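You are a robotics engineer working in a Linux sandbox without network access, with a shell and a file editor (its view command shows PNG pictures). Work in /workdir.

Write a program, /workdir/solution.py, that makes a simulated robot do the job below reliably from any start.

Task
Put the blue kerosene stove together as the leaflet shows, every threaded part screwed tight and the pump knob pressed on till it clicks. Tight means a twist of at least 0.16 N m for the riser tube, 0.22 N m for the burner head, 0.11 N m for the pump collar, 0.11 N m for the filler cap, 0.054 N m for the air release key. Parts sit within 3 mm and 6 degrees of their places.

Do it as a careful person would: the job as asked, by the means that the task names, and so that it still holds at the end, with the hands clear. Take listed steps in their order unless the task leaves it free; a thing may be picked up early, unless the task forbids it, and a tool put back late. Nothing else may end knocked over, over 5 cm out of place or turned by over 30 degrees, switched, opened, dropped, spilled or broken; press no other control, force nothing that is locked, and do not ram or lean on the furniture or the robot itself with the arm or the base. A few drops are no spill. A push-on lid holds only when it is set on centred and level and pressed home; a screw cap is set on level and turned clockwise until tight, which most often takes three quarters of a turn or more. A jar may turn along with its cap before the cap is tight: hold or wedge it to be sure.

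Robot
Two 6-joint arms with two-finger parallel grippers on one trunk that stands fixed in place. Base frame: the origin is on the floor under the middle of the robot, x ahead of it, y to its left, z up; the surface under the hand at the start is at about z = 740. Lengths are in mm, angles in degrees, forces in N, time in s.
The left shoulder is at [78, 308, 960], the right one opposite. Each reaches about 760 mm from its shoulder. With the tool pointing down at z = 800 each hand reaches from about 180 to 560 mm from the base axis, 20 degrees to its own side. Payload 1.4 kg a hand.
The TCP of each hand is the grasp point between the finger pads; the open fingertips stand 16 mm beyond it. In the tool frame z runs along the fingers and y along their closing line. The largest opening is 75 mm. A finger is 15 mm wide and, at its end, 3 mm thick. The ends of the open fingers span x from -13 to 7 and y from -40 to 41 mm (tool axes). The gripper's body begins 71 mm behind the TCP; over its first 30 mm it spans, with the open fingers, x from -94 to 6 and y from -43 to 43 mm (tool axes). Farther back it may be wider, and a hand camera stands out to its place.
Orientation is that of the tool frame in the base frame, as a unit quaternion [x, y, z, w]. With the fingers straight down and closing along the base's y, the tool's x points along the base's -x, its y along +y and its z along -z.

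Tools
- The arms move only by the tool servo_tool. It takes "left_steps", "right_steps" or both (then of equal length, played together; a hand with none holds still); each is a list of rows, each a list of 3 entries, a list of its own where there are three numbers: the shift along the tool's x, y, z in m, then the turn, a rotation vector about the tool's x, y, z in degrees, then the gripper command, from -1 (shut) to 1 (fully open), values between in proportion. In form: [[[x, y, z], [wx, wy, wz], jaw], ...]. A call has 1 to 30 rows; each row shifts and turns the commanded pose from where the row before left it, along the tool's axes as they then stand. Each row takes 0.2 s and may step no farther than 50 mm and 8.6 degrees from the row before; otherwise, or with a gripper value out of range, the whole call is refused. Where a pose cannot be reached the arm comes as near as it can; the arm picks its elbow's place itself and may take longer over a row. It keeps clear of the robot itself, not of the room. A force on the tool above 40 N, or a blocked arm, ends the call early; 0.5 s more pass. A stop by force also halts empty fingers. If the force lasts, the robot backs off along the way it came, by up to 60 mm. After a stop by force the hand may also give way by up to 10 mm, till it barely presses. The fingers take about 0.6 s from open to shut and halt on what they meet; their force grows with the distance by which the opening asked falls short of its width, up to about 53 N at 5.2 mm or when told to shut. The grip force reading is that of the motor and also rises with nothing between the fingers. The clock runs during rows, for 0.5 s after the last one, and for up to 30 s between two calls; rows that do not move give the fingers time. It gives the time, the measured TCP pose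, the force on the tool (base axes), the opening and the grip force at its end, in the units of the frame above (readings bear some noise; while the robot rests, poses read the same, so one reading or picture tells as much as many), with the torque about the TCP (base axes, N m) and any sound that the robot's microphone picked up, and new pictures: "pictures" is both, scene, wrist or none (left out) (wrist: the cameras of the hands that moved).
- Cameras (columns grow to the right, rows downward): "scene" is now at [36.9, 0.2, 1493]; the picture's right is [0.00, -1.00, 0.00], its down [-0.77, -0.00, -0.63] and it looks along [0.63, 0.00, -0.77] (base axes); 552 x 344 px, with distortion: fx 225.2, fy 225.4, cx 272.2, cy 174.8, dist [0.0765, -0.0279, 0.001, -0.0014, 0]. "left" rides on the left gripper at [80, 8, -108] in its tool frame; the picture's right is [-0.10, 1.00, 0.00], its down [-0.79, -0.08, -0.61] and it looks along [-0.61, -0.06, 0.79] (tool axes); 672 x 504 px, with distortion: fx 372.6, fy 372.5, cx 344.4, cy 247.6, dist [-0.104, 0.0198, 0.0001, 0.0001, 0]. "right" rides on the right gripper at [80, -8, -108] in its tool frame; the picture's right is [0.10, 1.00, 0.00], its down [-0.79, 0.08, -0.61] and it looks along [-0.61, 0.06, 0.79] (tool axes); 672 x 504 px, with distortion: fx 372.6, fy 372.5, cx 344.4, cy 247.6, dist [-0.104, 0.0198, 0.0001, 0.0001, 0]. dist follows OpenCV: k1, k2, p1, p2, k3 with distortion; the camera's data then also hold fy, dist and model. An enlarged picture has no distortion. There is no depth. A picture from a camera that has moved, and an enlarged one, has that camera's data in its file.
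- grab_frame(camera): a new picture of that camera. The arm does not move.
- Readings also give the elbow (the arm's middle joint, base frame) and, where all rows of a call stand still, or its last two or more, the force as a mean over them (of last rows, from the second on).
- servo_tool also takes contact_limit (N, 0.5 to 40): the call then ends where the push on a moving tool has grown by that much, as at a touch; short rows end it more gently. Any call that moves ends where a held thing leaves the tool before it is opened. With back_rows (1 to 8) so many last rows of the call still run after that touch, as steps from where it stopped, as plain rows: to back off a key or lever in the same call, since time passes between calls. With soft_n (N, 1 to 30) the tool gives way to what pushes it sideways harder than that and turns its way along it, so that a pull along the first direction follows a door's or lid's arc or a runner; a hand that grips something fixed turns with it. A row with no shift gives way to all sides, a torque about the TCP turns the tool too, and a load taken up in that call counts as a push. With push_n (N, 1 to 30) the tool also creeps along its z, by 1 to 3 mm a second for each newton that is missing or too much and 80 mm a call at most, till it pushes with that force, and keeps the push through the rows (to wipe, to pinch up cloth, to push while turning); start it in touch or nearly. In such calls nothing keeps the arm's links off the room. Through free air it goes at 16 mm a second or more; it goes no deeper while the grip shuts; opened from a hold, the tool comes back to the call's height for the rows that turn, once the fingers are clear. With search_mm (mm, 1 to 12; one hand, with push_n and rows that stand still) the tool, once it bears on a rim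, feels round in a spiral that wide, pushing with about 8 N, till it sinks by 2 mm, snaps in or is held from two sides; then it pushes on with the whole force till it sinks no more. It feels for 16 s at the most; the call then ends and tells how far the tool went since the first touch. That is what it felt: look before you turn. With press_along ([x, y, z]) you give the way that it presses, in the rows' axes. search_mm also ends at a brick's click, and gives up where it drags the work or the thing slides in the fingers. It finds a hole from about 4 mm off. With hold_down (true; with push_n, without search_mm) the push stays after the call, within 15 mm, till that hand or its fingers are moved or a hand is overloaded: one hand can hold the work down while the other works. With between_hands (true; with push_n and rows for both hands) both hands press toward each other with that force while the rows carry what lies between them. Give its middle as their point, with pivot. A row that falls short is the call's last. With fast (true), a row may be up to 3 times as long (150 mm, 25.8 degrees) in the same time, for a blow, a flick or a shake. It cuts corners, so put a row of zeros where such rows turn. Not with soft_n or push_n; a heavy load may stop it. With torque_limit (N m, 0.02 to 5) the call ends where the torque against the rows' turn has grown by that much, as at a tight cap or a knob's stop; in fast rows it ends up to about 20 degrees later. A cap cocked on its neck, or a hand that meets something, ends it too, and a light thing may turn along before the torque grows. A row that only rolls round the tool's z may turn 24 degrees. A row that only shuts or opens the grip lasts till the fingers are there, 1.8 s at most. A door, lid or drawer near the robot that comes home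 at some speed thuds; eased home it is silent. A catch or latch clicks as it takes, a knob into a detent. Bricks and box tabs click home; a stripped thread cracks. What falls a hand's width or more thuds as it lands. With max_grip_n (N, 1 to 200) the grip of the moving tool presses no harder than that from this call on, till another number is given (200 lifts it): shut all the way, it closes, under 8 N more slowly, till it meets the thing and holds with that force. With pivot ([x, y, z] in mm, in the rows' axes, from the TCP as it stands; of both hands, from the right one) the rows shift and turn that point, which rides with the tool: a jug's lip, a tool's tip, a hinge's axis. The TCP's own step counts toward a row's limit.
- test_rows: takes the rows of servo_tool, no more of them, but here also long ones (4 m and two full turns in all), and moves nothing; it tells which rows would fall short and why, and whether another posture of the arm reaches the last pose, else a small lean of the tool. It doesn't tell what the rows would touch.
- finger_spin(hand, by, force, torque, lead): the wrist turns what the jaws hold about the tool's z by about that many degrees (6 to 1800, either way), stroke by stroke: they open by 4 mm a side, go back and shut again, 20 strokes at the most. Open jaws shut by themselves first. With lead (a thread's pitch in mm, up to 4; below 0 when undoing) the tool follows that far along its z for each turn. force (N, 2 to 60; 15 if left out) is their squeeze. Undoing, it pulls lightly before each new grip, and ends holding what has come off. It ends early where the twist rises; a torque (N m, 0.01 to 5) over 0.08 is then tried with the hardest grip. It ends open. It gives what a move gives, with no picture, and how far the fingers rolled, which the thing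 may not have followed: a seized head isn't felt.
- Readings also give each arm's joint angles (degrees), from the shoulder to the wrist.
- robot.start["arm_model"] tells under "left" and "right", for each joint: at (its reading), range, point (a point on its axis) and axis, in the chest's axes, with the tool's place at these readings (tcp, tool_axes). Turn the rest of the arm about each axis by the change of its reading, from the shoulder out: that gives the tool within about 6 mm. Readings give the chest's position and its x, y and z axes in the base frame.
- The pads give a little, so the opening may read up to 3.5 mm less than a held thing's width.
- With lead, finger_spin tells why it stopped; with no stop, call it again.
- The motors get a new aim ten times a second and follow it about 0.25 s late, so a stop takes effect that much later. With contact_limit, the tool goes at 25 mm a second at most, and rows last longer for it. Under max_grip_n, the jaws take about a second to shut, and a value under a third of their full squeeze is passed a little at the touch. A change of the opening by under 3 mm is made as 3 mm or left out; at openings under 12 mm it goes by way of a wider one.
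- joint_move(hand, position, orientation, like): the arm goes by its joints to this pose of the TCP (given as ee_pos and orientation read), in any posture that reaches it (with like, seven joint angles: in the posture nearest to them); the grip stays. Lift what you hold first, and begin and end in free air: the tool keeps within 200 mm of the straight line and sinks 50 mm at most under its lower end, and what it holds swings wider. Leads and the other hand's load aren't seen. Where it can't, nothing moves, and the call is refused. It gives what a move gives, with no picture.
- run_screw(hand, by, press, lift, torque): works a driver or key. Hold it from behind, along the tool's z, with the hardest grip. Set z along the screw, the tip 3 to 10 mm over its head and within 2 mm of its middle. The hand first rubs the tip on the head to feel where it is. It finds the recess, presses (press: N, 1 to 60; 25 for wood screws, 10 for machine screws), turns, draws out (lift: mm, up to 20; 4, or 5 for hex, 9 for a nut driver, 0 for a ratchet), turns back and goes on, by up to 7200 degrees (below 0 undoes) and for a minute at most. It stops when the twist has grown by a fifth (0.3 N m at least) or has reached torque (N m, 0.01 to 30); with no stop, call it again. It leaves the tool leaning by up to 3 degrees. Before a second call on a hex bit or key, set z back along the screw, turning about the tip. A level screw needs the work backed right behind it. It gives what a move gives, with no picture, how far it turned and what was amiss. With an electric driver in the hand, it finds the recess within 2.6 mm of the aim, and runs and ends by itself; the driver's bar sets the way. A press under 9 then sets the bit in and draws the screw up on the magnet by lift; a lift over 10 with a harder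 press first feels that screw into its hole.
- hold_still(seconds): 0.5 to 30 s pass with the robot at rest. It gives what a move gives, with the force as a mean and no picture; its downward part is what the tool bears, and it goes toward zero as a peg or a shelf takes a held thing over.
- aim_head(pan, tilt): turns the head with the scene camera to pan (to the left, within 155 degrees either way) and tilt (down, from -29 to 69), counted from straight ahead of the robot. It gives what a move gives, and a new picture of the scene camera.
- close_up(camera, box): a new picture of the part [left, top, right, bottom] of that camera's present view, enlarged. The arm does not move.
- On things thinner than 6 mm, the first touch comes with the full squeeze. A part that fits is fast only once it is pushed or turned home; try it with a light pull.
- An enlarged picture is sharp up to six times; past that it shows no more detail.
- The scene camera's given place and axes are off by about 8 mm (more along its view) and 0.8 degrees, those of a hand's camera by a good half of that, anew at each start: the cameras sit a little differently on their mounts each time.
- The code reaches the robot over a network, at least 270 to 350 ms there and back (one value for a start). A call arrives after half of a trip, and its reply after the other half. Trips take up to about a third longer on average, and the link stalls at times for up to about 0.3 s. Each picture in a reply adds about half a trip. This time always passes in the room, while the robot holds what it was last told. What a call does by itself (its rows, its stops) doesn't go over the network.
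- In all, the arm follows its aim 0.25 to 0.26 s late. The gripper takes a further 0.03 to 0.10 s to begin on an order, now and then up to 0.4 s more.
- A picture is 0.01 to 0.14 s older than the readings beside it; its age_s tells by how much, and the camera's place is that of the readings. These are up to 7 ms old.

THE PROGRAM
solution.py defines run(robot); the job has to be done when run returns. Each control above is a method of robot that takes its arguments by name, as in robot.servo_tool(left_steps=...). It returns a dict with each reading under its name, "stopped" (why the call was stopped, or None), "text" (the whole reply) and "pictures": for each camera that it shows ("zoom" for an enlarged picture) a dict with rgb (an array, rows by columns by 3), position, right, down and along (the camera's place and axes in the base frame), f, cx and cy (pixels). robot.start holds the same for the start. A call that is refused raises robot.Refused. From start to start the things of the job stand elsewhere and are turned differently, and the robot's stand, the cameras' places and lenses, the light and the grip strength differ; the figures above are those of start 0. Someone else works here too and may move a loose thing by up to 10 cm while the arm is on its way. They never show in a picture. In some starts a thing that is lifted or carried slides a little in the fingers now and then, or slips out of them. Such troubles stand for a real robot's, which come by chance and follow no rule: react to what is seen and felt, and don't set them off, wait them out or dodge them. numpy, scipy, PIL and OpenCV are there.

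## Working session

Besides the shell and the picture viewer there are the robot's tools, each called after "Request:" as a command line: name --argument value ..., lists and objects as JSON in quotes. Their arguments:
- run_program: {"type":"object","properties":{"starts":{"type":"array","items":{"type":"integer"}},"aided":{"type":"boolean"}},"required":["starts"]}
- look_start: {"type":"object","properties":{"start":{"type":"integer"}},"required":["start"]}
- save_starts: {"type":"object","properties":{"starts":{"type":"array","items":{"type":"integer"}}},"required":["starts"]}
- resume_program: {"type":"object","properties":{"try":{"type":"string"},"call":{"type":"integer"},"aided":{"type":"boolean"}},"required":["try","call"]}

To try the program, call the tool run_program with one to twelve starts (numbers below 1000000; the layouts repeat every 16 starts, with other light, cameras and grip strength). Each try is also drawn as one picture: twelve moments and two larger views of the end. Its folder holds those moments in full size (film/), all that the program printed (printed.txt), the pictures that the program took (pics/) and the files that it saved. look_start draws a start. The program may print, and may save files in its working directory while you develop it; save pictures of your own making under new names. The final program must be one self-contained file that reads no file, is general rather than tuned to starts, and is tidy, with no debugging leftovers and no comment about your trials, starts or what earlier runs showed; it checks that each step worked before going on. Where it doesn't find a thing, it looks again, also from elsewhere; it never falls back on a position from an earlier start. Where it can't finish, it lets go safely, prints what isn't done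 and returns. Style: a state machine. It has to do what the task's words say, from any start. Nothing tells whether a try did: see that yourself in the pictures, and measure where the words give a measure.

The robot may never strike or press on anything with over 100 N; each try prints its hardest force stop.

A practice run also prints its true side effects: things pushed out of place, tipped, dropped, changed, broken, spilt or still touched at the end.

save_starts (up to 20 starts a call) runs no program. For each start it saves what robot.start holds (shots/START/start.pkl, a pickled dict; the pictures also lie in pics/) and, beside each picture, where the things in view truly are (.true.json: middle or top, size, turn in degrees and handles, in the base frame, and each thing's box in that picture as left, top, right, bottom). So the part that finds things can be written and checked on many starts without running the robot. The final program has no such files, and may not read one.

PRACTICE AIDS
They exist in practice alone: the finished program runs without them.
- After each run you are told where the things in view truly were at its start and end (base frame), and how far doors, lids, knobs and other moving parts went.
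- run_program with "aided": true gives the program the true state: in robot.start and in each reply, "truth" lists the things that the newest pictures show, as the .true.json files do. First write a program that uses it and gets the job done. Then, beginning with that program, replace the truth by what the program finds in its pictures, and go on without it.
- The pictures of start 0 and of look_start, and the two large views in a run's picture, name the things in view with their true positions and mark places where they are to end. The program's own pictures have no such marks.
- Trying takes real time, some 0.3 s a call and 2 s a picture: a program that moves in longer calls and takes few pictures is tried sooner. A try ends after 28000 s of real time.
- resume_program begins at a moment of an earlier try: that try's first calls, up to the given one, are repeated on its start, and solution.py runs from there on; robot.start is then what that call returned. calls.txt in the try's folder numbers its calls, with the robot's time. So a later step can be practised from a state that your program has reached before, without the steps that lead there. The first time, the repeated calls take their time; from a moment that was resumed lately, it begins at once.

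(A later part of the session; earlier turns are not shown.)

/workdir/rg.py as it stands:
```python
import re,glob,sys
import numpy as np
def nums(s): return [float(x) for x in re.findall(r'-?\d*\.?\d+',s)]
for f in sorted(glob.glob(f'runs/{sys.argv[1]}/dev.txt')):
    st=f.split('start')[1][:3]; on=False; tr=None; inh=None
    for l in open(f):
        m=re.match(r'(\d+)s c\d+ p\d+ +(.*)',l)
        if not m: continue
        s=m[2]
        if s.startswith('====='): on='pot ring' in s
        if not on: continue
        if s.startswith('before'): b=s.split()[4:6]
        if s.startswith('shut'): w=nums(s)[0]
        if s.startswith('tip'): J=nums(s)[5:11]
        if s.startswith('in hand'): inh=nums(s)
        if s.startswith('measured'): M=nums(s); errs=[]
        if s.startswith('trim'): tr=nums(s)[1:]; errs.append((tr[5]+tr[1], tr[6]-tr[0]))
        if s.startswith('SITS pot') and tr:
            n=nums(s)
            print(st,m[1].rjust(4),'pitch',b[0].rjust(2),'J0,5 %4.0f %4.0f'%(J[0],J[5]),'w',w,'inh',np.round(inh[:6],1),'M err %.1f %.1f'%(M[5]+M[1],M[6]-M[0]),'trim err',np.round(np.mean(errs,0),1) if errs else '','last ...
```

```bash
cd /workdir && cat src/j_skills.py src/i_plans.py
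```

```text
from i_plans import *


# ---------------------------------------------------------------------------
# Taking, putting down and hauling
# ---------------------------------------------------------------------------

def sight_rack(bench, view):
    return bench.sight(bench.rack, [view], 6) or bench.find_rack([view]) and bench.sight(bench.rack, [view])


def sight_before_grasp(grasp):
    """Go before the part and look at it; False if it is so unlike what was thought that the grasp must be chosen anew."""
    hand, part, planned = grasp.hand, grasp.thing, grasp.tool
    bench, kind = hand.bench, part.kind
    hand.travel(grasp.before(grasp.back), grasp.jaw)
    view = hand.look()
    if part.carrier is bench.rack:
        found = sight_rack(bench, view)
    else:
        bench.tell_apart(view, part)
        found = part in bench.refresh(view, part)
        if found and part.kind.period and part.kind.upright in (RING, KEY, PLUNGER):
            align(view, part, bench.bodies([part]))
        found = found and bench.sight(part, [view])
    if not found:
        if part.carrier is None:
            part.lose()
        raise Trouble(f'the {part.kind.name} is not where it was')
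    change = twist_between(planned, grasp.tool)
    DEV.say('before', hand.side, part.kind.name, grasp.pitch, hand.joints[5], change)  # dev
    return part.kind is kind and norm(change[:3]) < 20 and norm(change[3:]) < 15 and hand.reaches(grasp.tool)


def has_hold(hand, width):
    return max(width - 4.5, 2) < hand.width < width + 2.5


def check_hold(hand, width):
    if not has_hold(hand, width):
        raise Trouble(f'the fingers stand at {hand.width} mm instead of {width}')


def take(grasp, error=np.eye(4), lift=True):
    """Close in on a part and grip it; error carries the grasp from where it is believed to where it is tried."""
    hand, part, goal = grasp.hand, grasp.thing, error @ grasp.tool
    rise = grasp.lifted[:3, 3] - grasp.tool[:3, 3]
    hand.follow(hand.line(goal @ pose((14 - grasp.back) * UP), 8))
    sunk = TABLE - apply(goal, hand.outline(grasp.jaw)[:, :3])[:, 2].min()
    hand.place_at(shifted(goal, (sunk + 4.5) * (sunk > -2) * UP), PINCH, 2.0, 10)
    if sunk > -2:
        hand.press(hand.line(shifted(goal, max(sunk - 0.5, 0) * UP), 2.5), 0)
    hand.shut()
    DEV.say('shut', hand.width, hand.miss(goal, PINCH), DEV.truth(part.kind.name, apply(inverse(hand.bench.tank.frame), part.place)[:2]))  # dev
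    if not has_hold(hand, grasp.width):
        part.misses.append(goal)
        part.doubt()
        raise Trouble(f'the fingers have missed the {part.kind.name}')
    slip = twist_between(pose(PINCH), inverse(hand.frame) @ goal @ pose(PINCH)) * vec(1, 0, 1, 0, 1, 0)
    part.kind, part.local, part.carrier, part.fallen = part.kind.upright, nudged(grasp.grip, slip, PINCH), hand, False
    if lift:
        hand.go(shifted(hand.frame, rise), step=12)
        check_hold(hand, grasp.width)
        DEV.hook('taken', grasp)  # dev


def withdraw(hand, distance=50.0):
    """Back away from what stands between the open fingers."""
    ways = (shifted(hand.frame, distance * UP), hand.frame @ pose(-distance * UP))
    hand.go(next((tool for tool in ways if hand.reaches(tool)), ways[-1]), step=14)


def lower_onto(hand, frame):
    """Bring the held part to this pose on the table, and press it down lightly."""
    above, near, below = (shifted(frame, height * UP) @ inverse(hand.held.local) for height in (35, 8, -2))
    hand.travel(above)
    hand.press(hand.line(near, 12) + hand.line(below, 4, start=near), 1.0)


def put_down(grasp, frame):
    hand, part = grasp.hand, grasp.thing
    lower_onto(hand, frame)
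    part.lay(part.frame)
    hand.let_go(grasp.width + 20)
    withdraw(hand, grasp.back - 5)
    DEV.say('put', part.kind.name, round(lean_of(frame)), part.place, DEV.truth(part.kind.name, apply(inverse(hand.bench.tank.frame), part.place)[:2]))  # dev


def set_aside(grasp):
    """Put a held part down wherever there is room; it is to be looked at again."""
    for spot in free_spots(grasp.hand, grasp.thing)[:60:3]:
        for goal in landings(grasp, spot, grasp.rest)[:1]:
            put_down(grasp, goal)
            grasp.thing.fallen = True
            return
    raise Trouble(f'there is no room for the {grasp.thing.kind.name}')


def stand_up(grasp, frame, grips):
    """Stand a long part on the table, and swing the hand up over it while the fingers hold it only loosely."""
    hand, part = grasp.hand, grasp.thing
    lower_onto(hand, frame)
    hand.shut(max_grip_n=4)
    hand.bear([hand.joints_for(frame @ inverse(grip)) for grip in grips], -1.5 * UP, PINCH)
    hand.shut(max_grip_n=200)
    check_hold(hand, grasp.width)
    part.local = shifted(grips[-1], (inverse(hand.frame) @ frame - grips[-1])[2, 3] * UP)
    grasp.grip, grasp.rest = part.local, np.eye(4)
    DEV.say('stood', twist_between(grips[-1], inverse(hand.frame) @ frame), DEV.truth(part.kind.name, apply(inverse(hand.bench.tank.frame), part.place)[:2]))  # dev
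    hand.go(shifted(hand.frame, 25 * UP), step=12)


def rake(hand, stroke):
    hand.travel(stroke[0], 0)
    hand.go(stroke[1], step=6)
    hand.follow(hand.line(stroke[-1], 6, start=stroke[1]))
    hand.go(shifted(hand.frame, 40 * UP), 30)


def play_together(orders_of, jaw=None):
    counts = np.max([hand.row_counts(orders) for hand, orders in orders_of.items()], 0)
    return play_rows({hand: hand.rows(orders, jaw, counts) for hand, orders in orders_of.items()})


def grip_tank(bench, haul):
    list(haul.grips)[1].park()
    for hand, local in haul.grips.items():
        hand.travel(bench.tank.frame @ local @ pose(-45 * UP), 45)
        tank = hand.locate_tank([hand.look()])
        if norm(bench.tank.place - haul.at(0)[:3, 3]) > 15:
            raise Trouble('the tank is not where it was')
        hand.place_at(tank @ local, PINCH, 2.5, 12)
    play_together({hand: [hand.order] * 2 for hand in haul.grips}, 0)
    DEV.say('tank grips', [hand.width for hand in haul.grips])  # dev
    for hand, width in zip(haul.grips, (16.7, 22)):
        check_hold(hand, width)


def drag_tank(bench, haul):
    """Slide the tank along its way with both hands, each pulling as hard as it must to keep up.

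    The right hand, high up on the drum, lifts as it pulls, so that the tank does not tip.
    """
    grips = {hand: inverse(haul.at(0)) @ hand.frame for hand in haul.grips}
    forces = {hand: vec(0, 0, 1 if hand.sign > 0 else 5) for hand in grips}

    def tool(hand, part):
        return shifted(haul.tool(hand, grips[hand], part), 2 * UP)
    done = 0.0
    for step in range(24):
        misses = {hand: hand.miss(tool(hand, done), PINCH) for hand in grips}
        worst = max(norm(miss) for miss in misses.values())
        if min(hand.width for hand in grips) < 8 or done == 1 and (worst < 8 or step > 16):
            break
        ahead = min(1, done + np.clip(60 - 2 * worst, 0, min(48, 12 + 12 * step)) / haul.length)
        orders = {}
        for hand, force in forces.items():
            force += 0.7 * hand.force_for(misses[hand])
            force[:2] *= min(1, (8 if hand.sign > 0 else 12) / (norm(force[:2]) + 1e-9))
            force[2] = np.clip(force[2], -2 if hand.sign > 0 else 0.8 * norm(force[:2]), 14)
            path = [hand.joints_for(tool(hand, part)) for part in np.linspace(done, ahead, 5)[1:]]
            orders[hand] = [joints + hand.sag + hand.load_for(joints, force) for joints in path]
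        going = play_together(orders)
        DEV.say('drag', float(ahead), list(forces.values()), list(misses.values()), DEV.truth('tank'))  # dev
        if not going:
            break
        done = ahead
    play_together({hand: np.linspace(hand.order, hand.joints_for(shifted(hand.frame, -2 * UP)) + hand.sag, 5)[1:]
                   for hand in grips})
    held = [hand.frame @ inverse(haul.tool(hand, grip, done)) @ haul.at(done) for hand, grip in grips.items() if hand.width > 8]
    bench.tank.loosen(10, 4, held[0] if held else None)


def release_tank(left, right):
    play_together({hand: [hand.joints + hand.sag] * 3 for hand in (left, right)}, 50)
    withdraw(left, 60)
    left.park()
    withdraw(right, 60)
from h_hand import *


# ---------------------------------------------------------------------------
# Choosing grasps, free spots and the tank's way
# ---------------------------------------------------------------------------

PITCHES = (0, 10, 20, 28, 35, 42, 47, 51)
TURNING_PITCHES = range(-36, 49, 12)
HOVER, EASY_REACH, FAR_REACH = 18.0, 455.0, 560.0
NO_POSTS = np.zeros((0, 4))


class Grasp:
    """A way to hold a thing: local is the tool's pose in the thing's frame, grip the upright part's in the tool's."""

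    def __init__(self, hand, thing, hold, width, pitch, room=26):
        self.hand, self.thing, self.width, self.pitch = hand, thing, width, pitch
        self.local, self.rest = hold @ pose(rotation=tool_axes(0, pitch)) @ pose(-PINCH), thing.kind.rest
        self.grip = inverse(self.local) @ self.rest
        self.carrier, self.origin = thing.carrier, thing.local
        self.jaw = min(width + room, OPEN)
        self.back = 38.0 if thing.kind is LEG else max(50.0, thing.kind.height - hold[2, 3] + 32)

    @property
    def tool(self):
        return self.thing.frame @ self.local

    def before(self, distance):
        return self.tool @ pose(-distance * UP)

    @property
    def lifted(self):
        return shifted(self.tool, (37 if self.carrier.kind is RACK else 42) * UP) if self.carrier else self.before(self.back)


def grasps(hand, thing, pitches=PITCHES, without=None):
    """The ways in which the hand can take the thing from where it rests, the most natural first.

    A leg shows best, and swings least, when it is held across its arm.
    """
    posts, found = hand.bench.posts([thing, without]), []
    posts = posts[posts[:, 2] > thing.place[2] + 0.5]
    for (hold, width), pitch in product(thing.kind.holds, pitches):
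        for room in (26, 12):
            grasp = Grasp(hand, thing, hold, width, pitch, room)
            stops = (grasp.tool, grasp.before(grasp.back / 2), grasp.before(grasp.back), grasp.lifted)
            if not all(hand.reaches(tool, 1) for tool in stops):
                break
            gap = min(hand.gap(tool, hand.outline(grasp.jaw), posts) for tool in stops)
            if gap > 3:
                cost = abs(pitch) + 0.15 * abs(hand.joints_for(grasp.tool)[5]) + 3 * (max(14 - gap, 0) + 26 - room)
                cost += 20 * sum(norm(twist_between(miss, grasp.tool)) < 35 for miss in thing.misses)
                found.append((cost + 60 * (thing.kind is LEG and width < 10), grasp))
                break
    return [grasp for _, grasp in sorted(found, key=lambda pair: pair[0])]


def nearest_first(hands, point):
    return sorted(hands, key=lambda hand: norm(point - hand.base))


class Seat:
    """A part's place in the tank's frame.

    The part meets its mate entry above there and is free of everything at clear; from drop it falls home by itself.
    It goes in best when tipped by tip, set down short by run_up with the force landing, and shoved with about push.
    A peg goes into its mate, others go over theirs.
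    A threaded part takes about turns degrees, with a squeeze at which the fingers slip once it is tight.
    """

    def __init__(self, kind, local, entry, tip, run_up, peg=False, turns=0, squeeze=0.0, clear=0.0, drop=4.5,
                 landing=2.5, push=2.5):
        self.kind, self.local, self.entry, self.tip, self.run_up, self.peg = kind, local, entry, tip, run_up, peg
        self.turns, self.squeeze, self.threaded = turns, squeeze, turns > 0
        self.clear, self.drop, self.landing, self.push = max(clear, entry), drop, landing, push
        self.yaws = (0,) if kind is LEG else range(0, 360, 90 if kind is RING else 15)
        self.pitches = (0,) if self.threaded else PITCHES if kind in (LEG, RING, PLUNGER) else PITCHES[:2]


def placings(hand, frame, yaws, grip, width, heights, without, slack=1):
    """Poses of a held part at frame, turned by one of yaws, that the hand can bring it to from heights above."""
    posts, outline, found = hand.bench.posts(without), hand.outline(width + 10), []
    for yaw in yaws:
        goal = frame @ flat_pose((0, 0, 0), yaw)
        tools = [shifted(goal, height * UP) @ inverse(grip) for height in heights]
        if all(hand.reaches(tool, slack) for tool in tools):
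            gap = hand.gap(tools[0], outline, posts)
            if gap > -1:
                found.append((goal, hand.joints_for(tools[0])[5], gap))
    return found


def stroke_range(options, room):
    """Of the placings of a threaded part that leave this much room, the longest run of neighbouring rolls."""
    runs = []
    for option in sorted((option for option in options if option[2] > room), key=lambda option: option[1]):
        if not runs or option[1] - runs[-1][-1][1] > 24:
            runs.append([])
        runs[-1].append(option)
    return max(runs, key=len, default=[])


def seatings(hand, part, seat, grip, width, slack=1):
    """Poses in which the hand can bring a part to its seat with slack degrees left in its joints, the best first."""
    frame = hand.bench.tank.frame @ seat.local
    options = placings(hand, frame, seat.yaws, grip, width, (0 if seat.threaded else 4, seat.entry - 3), [part], slack)
    across = np.cross(UP, toward(heading(hand.base - frame[:3, 3])))

    def hovers(goal):
        tools = [nudged(goal, np.r_[0, 0, seat.clear + HOVER, tip * across]) @ inverse(grip) for tip in (0, seat.tip)]
        return any(hand.reaches(tool, slack) for tool in tools)
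    if seat.threaded:
        run = [goal for goal, _, _ in stroke_range(options, 3 + min(slack, 1))]
        return run if len(run) > max(part.kind.period, 75) / 15 and hovers(run[len(run) // 2]) else []
    options.sort(key=lambda option: 0.1 * abs(option[1]) - min(option[2], 12))
    return [goal for goal, _, gap in options if hovers(goal) and (gap > 4 + min(slack, 2) or seat.kind is not LEG)]


def is_firm(grasp):
    """The key can be carried by the ends of its wing, but not turned so."""
    return grasp.thing.kind is not KEY or grasp.width < 10


def is_handy(hand, part, without=None):
    """Whether the part stands upright where the hand can take it firmly from straight above."""
    return not part.kind.angle and any(map(is_firm, grasps(hand, part, (0,), without)))


def grasp_for_seat(hands, part, seat, slacks=(4, 1)):
    """A grasp in which a hand can take an upright part straight to its seat, or None."""
    for hand in nearest_first(hands, part.place) if part.kind is seat.kind else ():
        ways, useless = list(filter(is_firm, grasps(hand, part, seat.pitches))), set()
        for slack, grasp in product(slacks, ways):
            sort = (slack, grasp.pitch, round(yaw_of(grasp.local)) if part.kind is LEG else 0)
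            if sort not in useless and seatings(hand, part, seat, grasp.grip, grasp.width, slack):
                return grasp
            useless.add(sort)


def free_spots(taker, part, keep_off=NO_POSTS, reach=EASY_REACH):
    """Places on the table where the taker could pick the part up, the best first."""
    posts, found = np.vstack([taker.bench.posts([part]), keep_off]), []
    size = part.kind.reach if part.kind.angle else part.kind.radius
    right, left = taker.bench.sides
    for x, y in product(range(245, 600, 15), range(-600, 600, 15)):
        spot = vec(x, y, TABLE)
        distance = norm((spot - taker.base)[:2])
        on_table = x - size > 225 and right + 50 < y - size and y + size < left - 50
        if on_table and 250 < distance < reach and gap_between(np.r_[spot, 0][None], TRUNK) > 150:
            gap = gap_between(np.r_[spot, size][None], posts)
            if gap > 30:
                found.append((0.1 * norm(spot - part.place) - min(gap, 75) + 0.5 * max(distance - EASY_REACH, 0), spot))
    return [spot for _, spot in sorted(found, key=lambda pair: pair[0])]


def landings(grasp, spot, attitude):
    """The poses in which the part can be set down at a spot, in this attitude but at any yaw; the best first.

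    A part that lies is best laid across the arm's way, where the hand can lean toward either of its ends.
    """
    hand, outward = grasp.hand, unit((spot - grasp.hand.base) * (1, 1, 0))
    options = placings(hand, pose(spot), range(0, 360, 20), grasp.grip @ inverse(attitude), grasp.width + 10, (0, 40),
                       [grasp.thing])
    axis = attitude[:3, 2] / max(norm(attitude[:2, 2]), 0.25)
    options.sort(key=lambda option: abs(option[1]) + 300 * (outward @ option[0][:3, :3] @ axis) ** 2)
    return [goal @ attitude for goal, _, gap in options if gap > 6]


def turnings(hand, part, without=None):
    """The grasps of a toppled part, each with an attitude from which it falls into a more upright way of resting."""
    kind, options = part.kind, []
    halfway = [way.angle for way in kind.upright.ways if 0 < way.angle < kind.angle]
    steady = 17 if halfway and kind.angle > 120 else max(17, kind.angle - 73)
    for grasp in grasps(hand, part, TURNING_PITCHES, without) if kind.angle and kind.upright not in LONG_KINDS else ():
        for pitch in range(-48, 61, 6):
            attitude = kind.upright.grounded(tool_axes(0, pitch) @ grasp.grip[:3, :3])
            tool = shifted(attitude, TABLE * UP) @ inverse(grasp.grip)
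            lean = lean_of(attitude)
            costs = [lean] * (lean < steady) + [angle + abs(lean - angle) for angle in halfway if abs(lean - angle) < 10]
            if costs and hand.gap(tool, hand.outline(OPEN), NO_POSTS) > 7:
                options.append((min(costs) + 0.1 * (abs(grasp.pitch) + abs(pitch)), grasp, attitude))
    return options


def turning_plan(hands, part, keep_off):
    """A grasp and a pose on the table that bring a toppled part nearer to standing upright, or None."""
    options = sorted((option for hand in hands for option in turnings(hand, part)), key=lambda option: option[0])
    spots = {hand: free_spots(hand, part, keep_off)[:40:5] for hand in hands if options}
    for _, grasp, attitude in options[:12]:
        for spot in spots[grasp.hand]:
            for goal in landings(grasp, spot, attitude)[:1]:
                return grasp, goal


def relays(hands, part, spots):
    """Grasps, each with a pose on the table, that bring the part as it rests to one of the spots."""
    for hand, pitch in product(nearest_first(hands, part.place), PITCHES):
        within = [spot for spot in spots if 240 + 3 * pitch < norm((spot - hand.base)[:2]) < 465 + 4.2 * pitch]
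        for spot, grasp in product(within[:24:3], grasps(hand, part, (pitch,))[:2] if within else ()):
            for goal in landings(grasp, spot, grasp.rest)[:2 if part.kind.angle else 1]:
                yield grasp, goal


def relay_plan(hands, part, taker, keep_off):
    """A relay after which the taker can pick the part up from above or turn it over; failing that, a step on the way."""
    tried = []
    for grasp, goal in islice(relays(hands, part, free_spots(taker, part, keep_off)), 16 if part.kind.angle else None):
        landed = Thing(part.kind, goal @ inverse(part.kind.rest))
        if turnings(taker, landed, part) if part.kind.angle else is_handy(taker, landed, part):
            return grasp, goal
        tried.append((grasp, goal))
    if tried and part.kind.angle:
        return tried[0]
    for grasp, goal in relays(hands, part, [] if grasps(taker, part) else free_spots(taker, part, keep_off, FAR_REACH)):
        if grasps(taker, Thing(part.kind, goal @ inverse(part.kind.rest)), without=part):
            return grasp, goal


def swing(grasp, pitch):
    """The grips that a long part, taken where it lay, goes through as the hand swings round it to this pitch."""
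    angle = pitch - heading(-grasp.grip[[2, 0], 2])
    turned = nudged(grasp.grip, vec(0, 0, 0, 0, angle, 0), PINCH)
    slide = PINCH - apply(turned, grasp.thing.kind.upright.holds[-1][0][:3, 3])
    return [nudged(grasp.grip, part * np.r_[slide, 0, angle, 0], PINCH) for part in np.linspace(0, 1, int(abs(angle) / 5) + 2)]


def raising_plan(hands, part, seat):
    """For a long part that lies: a grasp, a pose to stand it in, and the swing to a grip fit for its seat; or None."""
    for hand in nearest_first(hands, part.place) if part.kind.angle and seat.kind in LONG_KINDS else ():
        spots = free_spots(hand, Thing(seat.kind, part.frame))[:120:6]
        by_head = [grasp for grasp in grasps(hand, part, TURNING_PITCHES) if apply(inverse(grasp.grip), PINCH)[2] > 80]
        for grasp, pitch in product(by_head, PITCHES):
            grips = swing(grasp, pitch)
            for spot in spots if seatings(hand, part, seat, grips[-1], grasp.width) else ():
                for goal in landings(grasp, spot, np.eye(4)):
                    if all(hand.reaches(goal @ inverse(grip), 2) for grip in grips):
                        return grasp, goal, grips


def rake_plan(hand, part):
    """Tool poses for a stroke of the shut fingers that draws a far part nearer, from behind it or on its top; or None."""
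    outward, depth = unit((part.place - hand.base) * (1, 1, 0)), min(10, part.kind.height - 4)
    posts, outline = hand.bench.posts([part]), hand.outline(0)
    for beyond, pitch, roll in product(np.arange(part.kind.radius + 12, -5, -2), (40, 50, 56, 62, 66, 69), (0, 90, -90)):
        tip = part.place + beyond * outward + (part.kind.height - depth) * UP
        hook = pose(tip, tool_axes(heading(outward), pitch, roll)) @ pose(-15.5 * UP)
        stroke = [shifted(hook, -back * outward + height * UP) for back, height in ((0, depth + 20), (0, 0), (45, 0), (90, 0))]
        if all(hand.reaches(tool) and hand.gap(tool, outline, posts) > -4 for tool in stroke):
            return stroke


WORK_PLACES = [(322, 40, -90), (324, 28, -90), (324, 50, -90), (326, 38, -98), (332, 16, -96), (347, 18, -80)]
BASE_POSTS = TANK.posts[:4]


def drawback(place, hand, seat):
    """What speaks against a work place: that the hand could not bring a leg to this seat there, or only just."""
    bench, tank, cost = hand.bench, hand.bench.tank, 8 * WORK_PLACES.index(place)
    bench.tank = Thing(TANK, standing(place))
    for slack, penalty in ((5, 100), (1, 200)):
        cost += penalty * (not any(grasp_for_seat([hand], part, seat, [slack]) for part in bench.load_of(bench.rack)))
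    bench.tank = tank
    return cost


class Haul:
    """A way for the tank to a work place, bowed to the side by bow."""

    def __init__(self, start, place, bow):
        self.start, self.place, self.bow = start @ pose(TANK.middle), place, bow
        self.twist = twist_between(self.start, standing(place) @ pose(TANK.middle))
        self.length = norm(self.twist[:3]) + abs(bow) + 2 * abs(self.twist[5])
        self.frames = [self.at(part) for part in np.linspace(0, 1, 9)]
        self.swept = np.vstack([np.c_[apply(frame, BASE_POSTS[:, :3]), BASE_POSTS[:, 3]] for frame in self.frames])
        self.grips, self.righting = {}, {}

    def at(self, part):
        aside = vec(0, self.bow * math.sin(math.pi * part), 0)
        return shifted(nudged(self.start, self.twist * part), aside) @ pose(-TANK.middle)

    def gap_to(self, thing):
        return gap_between(np.c_[self.swept[:, :2], np.full(len(self.swept), TABLE), self.swept[:, 3]], thing.posts)

    def choose_grip(self, hand, holds, pitches, posts, righting):
        """The most upright grip that the hand can keep all the way; righting, it ends upright."""
        outline = hand.outline(45)
        for pitch in pitches:
            for hold in holds:
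                local = hold @ pose(rotation=tool_axes(0, pitch)) @ pose(-PINCH)
                self.grips[hand], self.righting[hand] = local, pitch * righting
                tools = [self.tool(hand, local, part) for part in np.linspace(0, 1, 9)]
                tools.append(tools[0] @ pose(-45 * UP))
                if all(hand.reaches(tool, 2) and hand.gap(tool, outline, posts) > 16 for tool in tools):
                    return True
        return False

    def tool(self, hand, grip, part):
        return self.at(part) @ grip @ nudged(np.eye(4), vec(0, 0, 0, 0, part * self.righting[hand], 0), PINCH)


def haul_plan(bench, left, right, drawbacks):
    """The way to a work place that disturbs the least, with the loose parts that stand in it, or None."""
    posts = np.vstack([TRUNK] + [thing.posts for thing in (bench.rack, *bench.load_of(bench.rack))])
    options = []
    for place, cost in drawbacks.items():
        for bow in (0, 18, 36, -18, -36, -70, -105):
            haul = Haul(bench.tank.frame, place, bow)
            room = haul.gap_to(bench.rack)
            in_way = [part for part in bench.loose if haul.gap_to(part) < 20]
            if room > 12:
                options.append((cost + 30 * len(in_way) + 0.1 * abs(bow) + 3 * max(32 - room, 0), haul, in_way))
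    natural = heading(apply(bench.tank.frame, BARREL) - right.base) - yaw_of(bench.tank.frame)
    barrel = [flat_pose(BARREL - 7 * UP, natural + yaw) for yaw in (0, -15, 15)]
    socket = [SOCKETS[1] @ flat_pose(-12 * UP, 270)]
    for _, haul, in_way in sorted(options, key=lambda option: option[0]):
        if (haul.choose_grip(left, socket, (0, 15, 25, 35, 45, 55), posts, True)
                and haul.choose_grip(right, barrel, (35, 45, 55), posts, False)):
            return haul, in_way
```

```bash
cd /workdir && grep -n -B1 -A12 "RING" src/c_models.py | sed -n 1,80p; python3 rg.py '027_*' | cut -c1-200; ls runs/027_start532/p | sed -n 70,125p | tr '\n' ' '
```

```text
137-    falls=[90, -90])
138:RING = Kind('pot ring', [Lathe([(43.1, 0), (70, 0), (70, 3.5), (43.1, 3.5), (43.1, 0)], BLACK)]
139-            + [block((45.4, 68), (-3.5, 3.5), (3.5, 19.6), BLACK, flat_pose((0, 0, 0), a)) for a in range(0, 360, 90)],
140-            70, 20, [hold for a in range(0, 360, 90) for hold in holds(56.7 * toward(a) + 14 * UP, 24.8, (a - 90, a + 90))],
141-            90, [(*56 * toward(a)[:2], 4 if a % 90 else 20, 14) for a in range(0, 360, 10)])
142-FILLER_CAP = Kind('filler cap', [
143-    Lathe(bored(10.5, 12) + [(16.5, 0), (16.5, 16.8), (3, 16.8), (3, 23.3), (2, 24), (0, 24)], BRASS, rims=[1, 2, 3, 4, 7])],
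144-    16.5, 24, holds(11.5 * UP, 33), posts=[(0, 0, 0, 16.5), (0, 0, 17, 16.5), (0, 0, 24, 3)], falls=[101, 154])
145-KEY = Kind('air release key', [
146-    Lathe(bored(3.2, 7) + [(7.4, 0), (7.4, 9.5), (0, 9.5)], BRASS, rims=[2, 3, 4]),
147-    block((-11.6, 11.6), (-2.1, 2.1), (10.3, 22), BRASS)],
148-    12, 22, holds(23.8 * UP, 4.2, (0, 180)) + holds(16 * UP, 23.2, (90, 270)), 180, falls=[111])
149-PLUNGER = Kind('pump plunger', [
150-    Lathe([(0, 0.5), (7.65, 0.5), (7.65, 14.7), (0, 14.7)], DARK_WOOD),
--
172-    + [(x, 0, 24.6, 6) for x in range(20, 105, 10)])
173:LOOSE_KINDS = (HEAD, CUP, RISER, FILLER_CAP, COLLAR, KEY, INNER_CAP, OUTER_CAP, KNOB, RING)
174-LONG_KINDS = (LEG, PLUNGER)
175-
176-
177-def loaded_rack(legs):
178-    shapes = RACK.shapes + [Moved(shape, frame) for frame in legs for shape in LEG.shapes]
179-    return Kind('rack', shapes, 110, 100 if legs else 37, period=360)
180-
181-
182-class Thing:
183-    """A part and where it is thought to be: on its own, or at local in what carries it.
184-
185-    While it counts as fallen, the way in which it rests is in doubt. Misses are tool poses that failed to take it.
520  988 pitch  0 J0,5  -54   30 w 22.6 inh [-0.3 -0.2  8.3  0.9 -0.9  0.1] M err 0.8 -0.7 trim err [ 1.3 -0.7] last (tank) -0.3 0.5 T [1.3, 0.0] chk [0.82, -0.33] T [1.3, -1.0]
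527  972 pitch  0 J0,5  -55   33 w 24.3 inh [ 1.7 -0.8 -3.6 -1.9  0.1 -1.6] M err 0.6 -0.3 trim err [ 1.1 -0.8] last (tank) -2.4 0.3 T [-0.88, -0.17] chk [-1.2, 0.59] T [-0.88, -0.17]
529 1111 pitch  0 J0,5  -54   36 w 22.5 inh [ 0.1 -0.2  2.3  0.6 -0.4  0.1] M err 0.3 -0.1 trim err [ 0.9 -0.6] last (tank) -1.0 -0.4 T [0.13, -1.4] chk [0.1, -0.67] T [0.13, -1.4]
531  908 pitch 28 J0,5  -34   50 w 22.6 inh [-1.3 -0.1  0.4  0.7 -2.2  0. ] M err 0.2 0.7 trim err [ 0.7 -0.5] last (tank) -0.4 -0.4 T [0.18, -0.44] chk [-0.16, -1.5] T [0.13, -1.4]
532  903 pitch 28 J0,5  -36   49 w 24.2 inh [-3.5  0.2 -0.   0.9  2.2  0.4] M err -0.1 -0.6 trim err [ 0.3 -0.7] last (tank) -0.0 -0.2 T [0.3, -1.0] chk [0.47, -2.2] T [0.3, -2.0]
533 1167 pitch 35 J0,5  -45   26 w 22.7 inh [ 0.2 -0.   0.7  0.1 -1.6 -0.1] M err 0.0 -1.3 trim err [-0.2 -0.5] last (tank) -0.5 -0.2 T [-0.35, -0.74] chk [-1.3, -0.67] T [-1.3, -0.53]
534 1108 pitch  0 J0,5  -56   30 w 22.8 inh [-0.1 -0.2 -0.5  0.4 -0.1 -0.1] M err 0.0 -0.5 trim err [ 0.7 -0.1] last (tank) -0.3 0.1 T [0.27, 0.37] chk [0.46, 1.1] T [0.27, 0.37]
535  991 pitch  0 J0,5  -54   32 w 26.8 inh [-2.1 -0.1 -2.3 -0.8 -0.2  2.7] M err 0.9 -0.2 trim err [ 1.3 -0.3] last (tank) -0.3 -0.3 T [1.2, -0.49] chk [-0.01, 0.57] T [0.18, -0.44]
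070_l.png 071_lz.png 072_l.png 073_lz.png 074_l.png 075_lz.png 076_l.png 077_lz.png 078_l.png 079_l.png 080_lz.png 081_l.png 082_lz.png 083_l.png 084_lz.png 085_l.png 086_lz.png 087_l.png 088_lz.png 089_l.png 090_l.png 091_lz.png 092_l.png 093_lz.png 094_l.png 095_lz.png 096_l.png 097_l.png 098_lz.png 099_l.png 100_lz.png 101_l.png 102_lz.png 103_l.png 104_l.png 105_lz.png 106_l.png 107_lz.png 108_l.png 109_lz.png 110_l.png 111_l.png 112_lz.png 113_l.png 114_lz.png 115_l.png 116_lz.png 117_r.png 118_r.png 119_rz.png 120_r.png 121_rz.png 122_r.png 123_r.png 124_rz.png 125_r.png 
```

```bash
cd /workdir && cat src/h_hand.py src/e_arm.py
```

```text
from g_bench import *


# ---------------------------------------------------------------------------
# An arm with its gripper and camera
# ---------------------------------------------------------------------------

ARM_ERRORS = {'offsets': ([0] * 6, [1, 1, 1, 2.5, 2.5, 2.5]),
              'backlash': ([0.19, 0.02, 0.02, 0.1, 0.15, 0.08], [0.05] * 6),
              'droop': ([0] * 6, [0.01, 0.5, 0.5, 0.5, 0.5, 0.5]),
              'tool': ([0] * 6, [4, 4, 4, 1.5, 1.5, 1.5]),
              'base': ([0] * 6, [4, 4, 3, 0.4, 0.4, 0.7])}
CLEAR_SIGHT = unit(vec(-0.3, -0.02, 1))
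OPEN = 75.0
PINCH = vec(-1, 0, 8)
WRIST_MOTORS, MOTOR_RADIUS = np.array([(0, 0, 0), (0, 0, -WRIST), (58, 0, -WRIST)]), 30.0
SLIDES = [vec(x, 0, z) for x, z in ((0, 0), (2, -8), (0, -4), (2, 6), (6, 0), (-6, 0))]


class Hand(Drive):
    """Poses here are where the tool truly is, as far as the belief tells."""

    def __init__(self, robot, side, bench):
        self.bench, self.belief = bench, bench.belief
        super().__init__(robot, side)
        self.unknowns = self.belief.add(*(np.ravel(column) for column in zip(*ARM_ERRORS.values())))
        self.lens = View(robot.start['pictures'][side])
        self.mount = inverse(read_pose(robot.start, side)) @ self.lens.told
        self.fingers = np.eye(4)
        self.parking = joints_for(self.base, pose((250, self.sign * 470, 985), tool_axes(self.sign * 40, 10)))

    @property
    def held(self):
        return next(iter(self.bench.load_of(self)), None)

    def send(self, rows, **options):
        width, going = self.width, super().send(rows, **options)
        if self.held and self.width < width - 3:
            raise Trouble(f'the {self.held.kind.name} has slipped in the fingers')
        return going

    def model(self, joints, play):
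        """The pose of the camera's bracket at this posture, as a function of the unknowns."""
        middle = apply(tool_at(self.base, joints), vec(-44, 0, -100))
        levers = joint_twists(self.base, joints, middle)[0][:, 2] / 300

        def bracket(values):
            offsets, backlash, droop, slant, footing = values[self.unknowns].reshape(5, 6)
            frame = tool_at(self.base, joints + offsets - backlash * play + droop * levers)
            return nudged(frame @ nudged(np.eye(4), slant), footing, self.base)
        return bracket

    def tool_for(self, joints, play=0):
        return self.model(joints, play)(self.belief.values) @ self.fingers

    @property
    def frame(self):
        return self.tool_for(self.joints, self.play)

    def joints_for(self, tool, play=0):
        """The joint readings at which the tool truly has this pose, or comes nearest to it."""
        joints = joints_for(self.base, tool, stretch=True)
        for _ in range(3):
            wanted = tool_at(self.base, joints) @ inverse(self.tool_for(joints, play)) @ tool
            joints = joints_for(self.base, wanted, stretch=True)
        return joints

    def reaches(self, tool, slack=0.0):
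        return (joint_slack(joints_for(self.base, tool, stretch=True)) > -12
                and joint_slack(self.joints_for(tool)) > slack)

    def outline(self, width, kind=None, grip=None):
        """Points (x, y, z, radius) of the gripper and of what it holds, in the tool's frame."""
        points = hull_points(round(width))
        points = np.c_[points, np.zeros(len(points))]
        if kind:
            load = np.vstack([kind.posts, np.c_[kind.corners, np.full(len(kind.corners), 0.01)]])
            points = np.vstack([points, np.c_[apply(grip, load[:, :3]), load[:, 3]]])
        return points

    def gap(self, tool, outline, posts):
        """The least distance to the posts and the table; fingertips and held parts may come down to the table."""
        points = np.c_[apply(tool, outline[:, :3]), outline[:, 3]]
        allowance = np.where((outline[:, 2] > -20) | (outline[:, 3] > 0), 15, 0)
        motors = apply(link_frames(self.base, joints_for(self.base, tool, stretch=True))[3], WRIST_MOTORS)
        wrist = np.c_[motors - MOTOR_RADIUS * UP, np.full(len(motors), MOTOR_RADIUS)]
        return min(gap_between(np.vstack([points, wrist]), posts), (points[:, 2] + allowance).min() - TABLE)

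    def line(self, goal, step=20.0, turning=6.0, start=None):
        start = self.frame if start is None else start
        twist = twist_between(start, goal)
        count = int(max(norm(twist[:3]) / step, norm(twist[3:]) / turning)) + 1
        return [self.joints_for(nudged(start, twist * part)) for part in np.arange(1, count + 1) / count]

    def raised(self, joints, height):
        """Joints with the tool lifted to height, tipped outward as far as the reach makes that necessary."""
        tool = tool_at(self.base, joints)
        tool[2, 3] = max(height, tool[2, 3])
        for tip in range(0, 50, 4):
            lifted = joints_for(self.base, nudged(tool, np.r_[0, 0, 0, tip * toward(joints[0] - 90)]))
            if joint_slack(lifted) > -1:
                return lifted
        return joints - vec(0, 12, 0, 0, 0, 0)

    def route(self, start, end, width):
        """A path of joints that keeps clear of the things on the table."""
        held = self.held
        outline = self.outline(self.width, held.kind, held.local) if held else self.outline(width)
        posts = self.bench.posts([held])
        ends = [self.tool_for(joints) for joints in (start, end)]
        gaps = [self.gap(tool, outline, posts) for tool in ends]
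        best, widest = None, -1e9
        for lift in (None, 0, 30, 60, 100, 150, 210):
            stops = [start, end]
            if lift is not None:
                height = max(tool[2, 3] for tool in ends) + lift
                stops[1:1] = [self.raised(joints, height) for joints in stops]
            path = [joints for pair in zip(stops, stops[1:]) for joints in self.between(*pair)]
            least = 1e9
            for joints in path:
                tool = self.tool_for(joints)
                wanted = min([28] + [gap + 0.25 * norm(tool[:3, 3] - near[:3, 3]) for gap, near in zip(gaps, ends)])
                least = min(least, self.gap(tool, outline, posts) - wanted + 1)
            if least > widest:
                best, widest = path, least
            if least >= 0:
                break
        DEV.say('tight route', round(widest)) if widest < 0 else None  # dev
        return best

    def between(self, start, end):
        """Joints on the way from start to end, a row apart."""
        tools = [tool_at(self.base, joints) for joints in np.linspace(start, end, 5)]
        steps = [twist_between(*pair) for pair in zip(tools, tools[1:])]
        count = 4 * max(max(norm(step[:3]) / 48, norm(step[3:]) / 13) for step in steps)
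        return list(np.linspace(start, end, int(count + 0.97) + 1)[1:])

    def travel(self, goal, jaw=None):
        """Go to a pose, or to joints, through free air."""
        end = self.joints_for(goal) if goal.ndim == 2 else goal
        path = self.route(self.joints, end, max(self.jaw, jaw or 0))
        self.follow(path + [end], jaw, fast=True)

    def go(self, goal, jaw=None, step=20.0):
        self.follow(self.line(goal, step), jaw)

    def park(self):
        if abs(self.joints - self.parking).max() > 8:
            self.travel(self.parking)

    def exact_joints(self, goal):
        """Joints for a pose near by, allowing for the play that the move there takes up."""
        change = self.joints_for(goal, self.play) - self.joints
        return self.joints_for(goal, np.clip(self.play + change / 0.15, -1, 1))

    def fine_joints(self, point, target):
        """Joints that bring a point of the tool to target by the shoulder and the wrist alone."""
        used = SHOULDER_ONLY + WRIST_ONLY > 0
        joints, play = self.joints.copy(), np.where(used, 1.0, self.play)
        for _ in range(3):
            shifts = joint_twists(self.base, joints, apply(tool_at(self.base, joints), point))[0]
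            joints[used] += np.degrees(np.linalg.solve(shifts[used].T, target - apply(self.tool_for(joints, play), point)))
        return joints

    def miss(self, goal, point):
        """How far a point that rides with the tool is from where the goal would have it."""
        return apply(goal, point) - apply(self.frame, point)

    def place_at(self, goal, point, tolerance, step=8.0):
        """Go straight to a pose near by, and correct till a point of the tool is within tolerance sideways."""
        self.follow(self.line(goal, step)[:-1] + [self.exact_joints(goal)])
        misses = [self.miss(goal, point)]  # dev
        for _ in range(4):
            miss = self.miss(goal, point)
            if norm(miss * (1, 1, 0.5)) < tolerance or norm(self.reply[self.side + '_wrist_force']) > 20:
                break
            self.creep(self.exact_joints(goal))
            misses.append(self.miss(goal, point))  # dev
        DEV.say('place_at', misses)  # dev

    def shut(self, **options):
        self.send(self.rows([self.order] * 2, 0), **options)

    def let_go(self, jaw):
        """Open, with the motors' push taken off first."""
        self.send(self.rows([self.joints + self.sag]) + self.rows([self.order] * 2, min(jaw, OPEN)))

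    def seeing(self, point, distance, pitch, roll, lean=0.0):
        """A tool pose from which point shows clear of the fingers."""
        axes = tool_axes(heading(point - self.base), pitch) @ turn([lean, 0, 0]) @ turn([0, 0, roll])
        return pose(point - axes @ (self.mount[:3, 3] + distance * CLEAR_SIGHT), axes)

    def visit(self, point, distance, roll=0.0, lean=0.0, pitch=0):
        """Go where the camera shows point, as upright as the reach allows; False if there is no such place."""
        outline, posts = self.outline(OPEN), self.bench.posts()
        for pitch in (*range(pitch, 56, 5), *range(pitch - 5, -31, -5)):
            tool = self.seeing(point, distance, pitch, roll, lean)
            if self.reaches(tool, 2) and self.gap(tool, outline, posts) > 35:
                self.travel(tool, OPEN)
                return True
        return False

    def look(self, at=None, magnify=1.0):
        bracket = self.model(self.joints, self.play)
        self.lens.frame = bracket(self.belief.values) @ self.mount
        if at is None:
            view = View(self.robot.grab_frame(camera=self.side)['pictures'][self.side])
        else:
            view = zoomed(self.robot, self.side, self.lens, at, magnify)
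        view.place, view.unknowns = lambda values: bracket(values) @ self.mount, self.unknowns
        view.frame, view.tool = self.lens.frame, self.frame
        view.gripper = [(gripper_shapes(self.width), view.tool)]
        DEV.view(view, self.bench, self)  # dev
        return view

    def find_fingers(self, view):
        """Measure where the fingers stand before the camera."""
        view.gripper = [(gripper_shapes(self.width)[4:], view.tool)]
        fit = fit_body([view], finger_shapes(self.width), view.tool, [5, 5, 5, 0.01, 0.01, 0.01], 12, TABLE, self.bench.bodies())
        DEV.say(self.side, 'fingers', (inverse(view.tool) @ fit.frame)[:3, 3], round(fit.support, 2))  # dev
        if fit.support > 0.6:
            self.fingers = self.fingers @ inverse(view.tool) @ fit.frame
        return fit.support > 0.6

    def inspect(self, views, expected):
        """Measure how the held part lies in the fingers; it may have slid or tipped."""
        part, view = self.held, views[0]
        axes = block_diag(view.tool[:3, :3], view.tool[:3, :3])
        others = self.bench.bodies([part])
        starts = [(slide, (2, 0.7, 2, 0.6, 0.8, 1.5), 6) for slide in SLIDES]
        starts.insert(1, (SLIDES[0], (5, 1, 5, 1, 7, 2), 14 if part.kind.large else 7))
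        fits = []
        for slide, spread, reach in starts:
            fits.append(fit_body(views, part.kind.shapes, view.tool @ shifted(expected, slide),
                                 axes @ np.diag(np.square(spread)) @ axes.T, reach, TABLE, others, apply(view.tool, PINCH)))
            DEV.say('in hand', twist_between(expected, inverse(view.tool) @ fits[-1].frame), fits[-1].support, fits[-1].clarity, fits[-1].count)  # dev
            if fits[-1].support > 0.9:
                break
        best = max(fits, key=lambda fit: fit.clarity + 0.03 * (fit is fits[0])
                   - 0.004 * norm(twist_between(view.tool @ expected, fit.frame)))
        if best.support > 0.45:
            part.local = inverse(view.tool) @ best.frame
        return best.support > 0.45

    def locate_tank(self, views):
        """The tank's pose as these views show it, which near by is truer than the belief's."""
        fit = self.bench.sight_tank(views)
        if not fit:
            raise Trouble('the tank is not in sight')
        return self.frame @ inverse(views[0].tool) @ fit.frame
from d_chain import *

SIDES = {'left': 1, 'right': -1}
STIFFNESS = vec(80, 80, 80, 10, 10, 10) * 1000 * math.pi / 180
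USUAL_FRICTION = vec(0.4, 1.5, 1.3, 1.1, 1.05, 0.8)
TRAILING = vec(0, 0, 0, 0.4, 0.4, 0.4)
SHOULDER_ONLY, WRIST_ONLY = vec(0, 1, 0, 0, 0, 0), vec(0, 0, 0, 1, 1, 0)


def read_pose(reply, side):
    return pose(reply[side + '_ee_pos'], Rotation.from_quat(reply[side + '_orientation']).as_matrix())


class Drive:
    """Moves the joints of one arm along given paths, leading each joint by the friction that it has shown."""

    def __init__(self, robot, side):
        self.robot, self.side, self.sign = robot, side, SIDES[side]
        model = robot.start['arm_model'][side]
        self.base = vec(*model['point'][0][:2], model['point'][1][2]) + robot.start['chest position']
        self.joints, self.sounds = None, ''
        self.play = np.zeros(6)
        self.read(robot.start)
        self.halt()
        self.sag, self.friction = vec(0, 0, -0.5, 0.3, 0, 0), USUAL_FRICTION.copy()
        self.jaw, self.adrift = 75.0, False

    def read(self, reply):
        self.reply = reply
        self.sounds += reply.get('heard') or ''
        angles = np.array(reply[self.side + '_joint angles'])[[0, 1, 3, 4, 5, 6]] - vec(0, 0, 0, 0, 90, 0)
        angles *= vec(-self.sign, 1, 1, 1, self.sign, -self.sign)
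        tool = tool_at(self.base, angles)
        shifts, axes = joint_twists(self.base, angles, tool[:3, 3])
        slopes = np.vstack([np.radians(shifts.T) * 0.5, axes.T * 0.8, np.eye(6)])
        gap = twist_between(tool, read_pose(reply, self.side)) * vec(0.5, 0.5, 0.5, 0.8, 0.8, 0.8)
        joints = angles + np.linalg.lstsq(slopes, np.r_[gap, np.zeros(6)], rcond=None)[0]
        if self.joints is not None:
            self.play = np.clip(self.play + (joints - self.joints) / 0.15, -1, 1)
        self.joints = joints
        self.width = reply[self.side + '_grip_width']

    def load_for(self, joints, force, point=0 * UP):
        """By how much the motors must lead for a point of the tool to give this force (N)."""
        return joint_twists(self.base, joints, apply(tool_at(self.base, joints), point))[0] @ force / STIFFNESS

    def force_for(self, shift):
        """The force that would move the free tool by shift."""
        shifts, _ = joint_twists(self.base, self.joints, tool_at(self.base, self.joints)[:3, 3])
        return np.linalg.solve(np.radians(shifts.T / STIFFNESS) @ shifts, shift)

    def orders(self, path, start=None):
        """Motor orders that take the joints along path; each joint is led by its friction, the way it has to go."""
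        at = before = self.joints if start is None else start
        orders = []
        for index, joints in enumerate(path):
            moving = abs(joints - at) > 0.04
            self.way = np.where(moving, np.sign(joints - at), self.way)
            pace = (joints - before) * TRAILING * (index < len(path) - 1)
            orders.append(joints + self.sag + self.way * self.friction + pace)
            at, before = np.where(moving, joints, at), joints
        return orders

    def rows(self, orders, jaw=None, counts=None, fast=False):
        rows = []
        self.jaw = self.jaw if jaw is None else jaw
        orders = np.clip(orders, LOWEST - 3.5, HIGHEST + 3.5)
        for order, count in zip(orders, self.row_counts(orders, fast) if counts is None else counts):
            for part in np.linspace(self.order, order, count + 1)[1:]:
                aim = tool_at(self.base, part)
                step = twist_between(np.eye(4), inverse(self.aim) @ aim)
                rows.append([(step[:3] / 1000).tolist(), step[3:].tolist(), float(np.clip(self.jaw / 37.5 - 1, -1, 1))])
                self.aim = aim
            self.order = order
        return rows

    def row_counts(self, orders, fast=False):
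        aims = [self.aim] + [tool_at(self.base, order) for order in orders]
        steps = [twist_between(*pair) / (3 if fast else 1) for pair in zip(aims, aims[1:])]
        return [int(max(norm(step[:3]) / 45, norm(step[3:]) / 8)) + 1 for step in steps]

    def send(self, rows, **options):
        return play_rows({self: rows}, **options)

    def jump(self, joints):
        """Go to joints by the robot's own planning, which also sets the commanded pose anew."""
        tool = tool_at(self.base, joints)
        self.read(self.robot.joint_move(hand=self.side, position=tool[:3, 3].tolist(),
                                        orientation=Rotation.from_matrix(tool[:3, :3]).as_quat().tolist(),
                                        like=list(self.reply[self.side + '_joint angles'])))
        self.order, self.aim, self.way, self.adrift = joints, tool, np.zeros(6), False

    def anchor(self):
        """Get the commanded pose in hand again, after the robot has changed it by itself."""
        try:
            self.jump(np.clip(self.joints + self.sag, LOWEST - 3.5, HIGHEST + 3.5))
        except self.robot.Refused as refusal:
            DEV.say('anchor refused', str(refusal)[:150])  # dev
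            self.adrift = True

    def halt(self):
        self.order, self.aim, self.way = self.joints, tool_at(self.base, self.joints), np.zeros(6)

    def follow(self, path, jaw=None, fast=False):
        """Go along a path through free air, and learn from where the joints come to rest."""
        start = self.joints
        before = ([start] + path)[-2]
        easing = [0.25 * before + 0.75 * path[-1]] if abs(path[-1] - before).max() > 1.5 else []
        orders = self.orders(path[:-1] + easing + path[-1:])
        if self.send(self.rows(orders + orders[-1:] * (3 if fast else 1), jaw, fast=fast), fast=fast):
            miss = np.clip(path[-1] - self.joints, -1.5, 1.5) * (abs(self.joints - start) > 0.5)
            self.sag += 0.4 * miss
            self.friction = np.clip(self.friction + 0.3 * miss * self.way, 0.4 * USUAL_FRICTION, 1.6 * USUAL_FRICTION)

    def press(self, path, force):
        """Go along a path on which the tool may meet something, and end pressing down with force."""
        orders = self.orders(path + path[-1:])
        shares = ramp(np.arange(len(orders)), len(orders) - 3, len(orders) - 1)
        load = self.load_for(path[-1], -force * UP)
        self.send(self.rows([order + share * load for order, share in zip(orders, shares)]))

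    def bear(self, path, force, point):
        """Go along a path while a point of the tool bears on something with force."""
        orders = [order + self.load_for(joints, force, point) for order, joints in zip(self.orders(path), path)]
        self.send(self.rows(orders))

    def point_wrist(self, joints):
        """Move the shoulder, then bring the wrist up to its angles from below; the other joints rest."""
        rest = self.joints + self.sag
        move = (joints - self.joints) * SHOULDER_ONLY
        ahead, lead = (joints - self.joints) * WRIST_ONLY, self.friction * WRIST_ONLY
        lifted = rest + move + np.sign(move) * self.friction
        back = np.minimum(ahead, 0) - 0.5 * WRIST_ONLY - lead
        orders = [lifted + self.way * lead] * bool(move.any())
        orders += [lifted + wrist for wrist in (back, back, ahead + lead - 0.3 * WRIST_ONLY, ahead + lead, ahead + lead)]
        self.send(self.rows(orders + [rest + move + ahead + 0.4 * lead]))
        self.sag += 0.8 * np.clip(joints - self.joints, -0.6, 0.6) * WRIST_ONLY
        self.way = 0.4 * WRIST_ONLY

    def land(self, joints, force, point):
        """Lower the shoulder alone to its angle, and on till a point of the tool bears on something with force."""
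        start = self.order + (self.joints + self.sag + 0.8 * self.friction - self.order) * SHOULDER_ONLY
        end = self.order + (joints + self.sag + self.friction - self.order) * SHOULDER_ONLY
        load = self.load_for(joints, -force * UP, point)
        self.send(self.rows([start, (start + end) / 2, end, end + 0.4 * load]))
        self.way[1] = 1
        for _ in range(4):
            before = self.joints[1]
            self.send(self.rows([self.order + 0.6 * load * SHOULDER_ONLY] * 2))
            DEV.say('  land', (self.joints[1] - before) / (0.6 * load[1]), (self.joints - joints)[1])  # dev
            if self.joints[1] - before < 0.25 * load[1] and self.joints[1] > joints[1] - 0.35:
                break

    def urge(self, rest, forces, point):
        """From the motor orders rest, push a point of the tool sideways with each of the forces in turn."""
        loads = [self.load_for(self.joints, force, point) for force in forces]
        self.send(self.rows([rest + load + np.tanh(load / 0.3) * self.friction * WRIST_ONLY for load in loads]))

    def creep(self, joints):
        """Make up for the little by which the joints have missed."""
        miss, lead = joints - self.joints, self.order - self.joints - self.sag
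        onward = np.sign(miss) * lead > 0.6 * self.friction
        order = np.where(onward, self.order + miss, joints + self.sag + 0.9 * np.sign(miss) * self.friction)
        order = np.where(abs(miss) > 0.1, order, self.order)
        self.way = np.where(abs(miss) > 0.1, np.sign(miss), self.way)
        self.send(self.rows([order, order]))


def play_rows(rows_of, **options):
    """Play the rows of one arm or of both together; False if a stop has ended them."""
    robot, count = next(iter(rows_of)).robot, max(len(rows) for rows in rows_of.values())
    for first in range(0, count, 30):
        reply = robot.servo_tool(**{arm.side + '_steps': rows[first:first + 30] for arm, rows in rows_of.items()},
                                 **options)
        cut_short = reply['stopped'] or next((key for key in reply if 'out of reach' in key), None)
        for arm in rows_of:
            arm.read(reply)
            if cut_short:
                arm.halt()
            if cut_short or arm.adrift and first + 30 >= count:
                arm.anchor()
        if cut_short:
            return False
    return True
```

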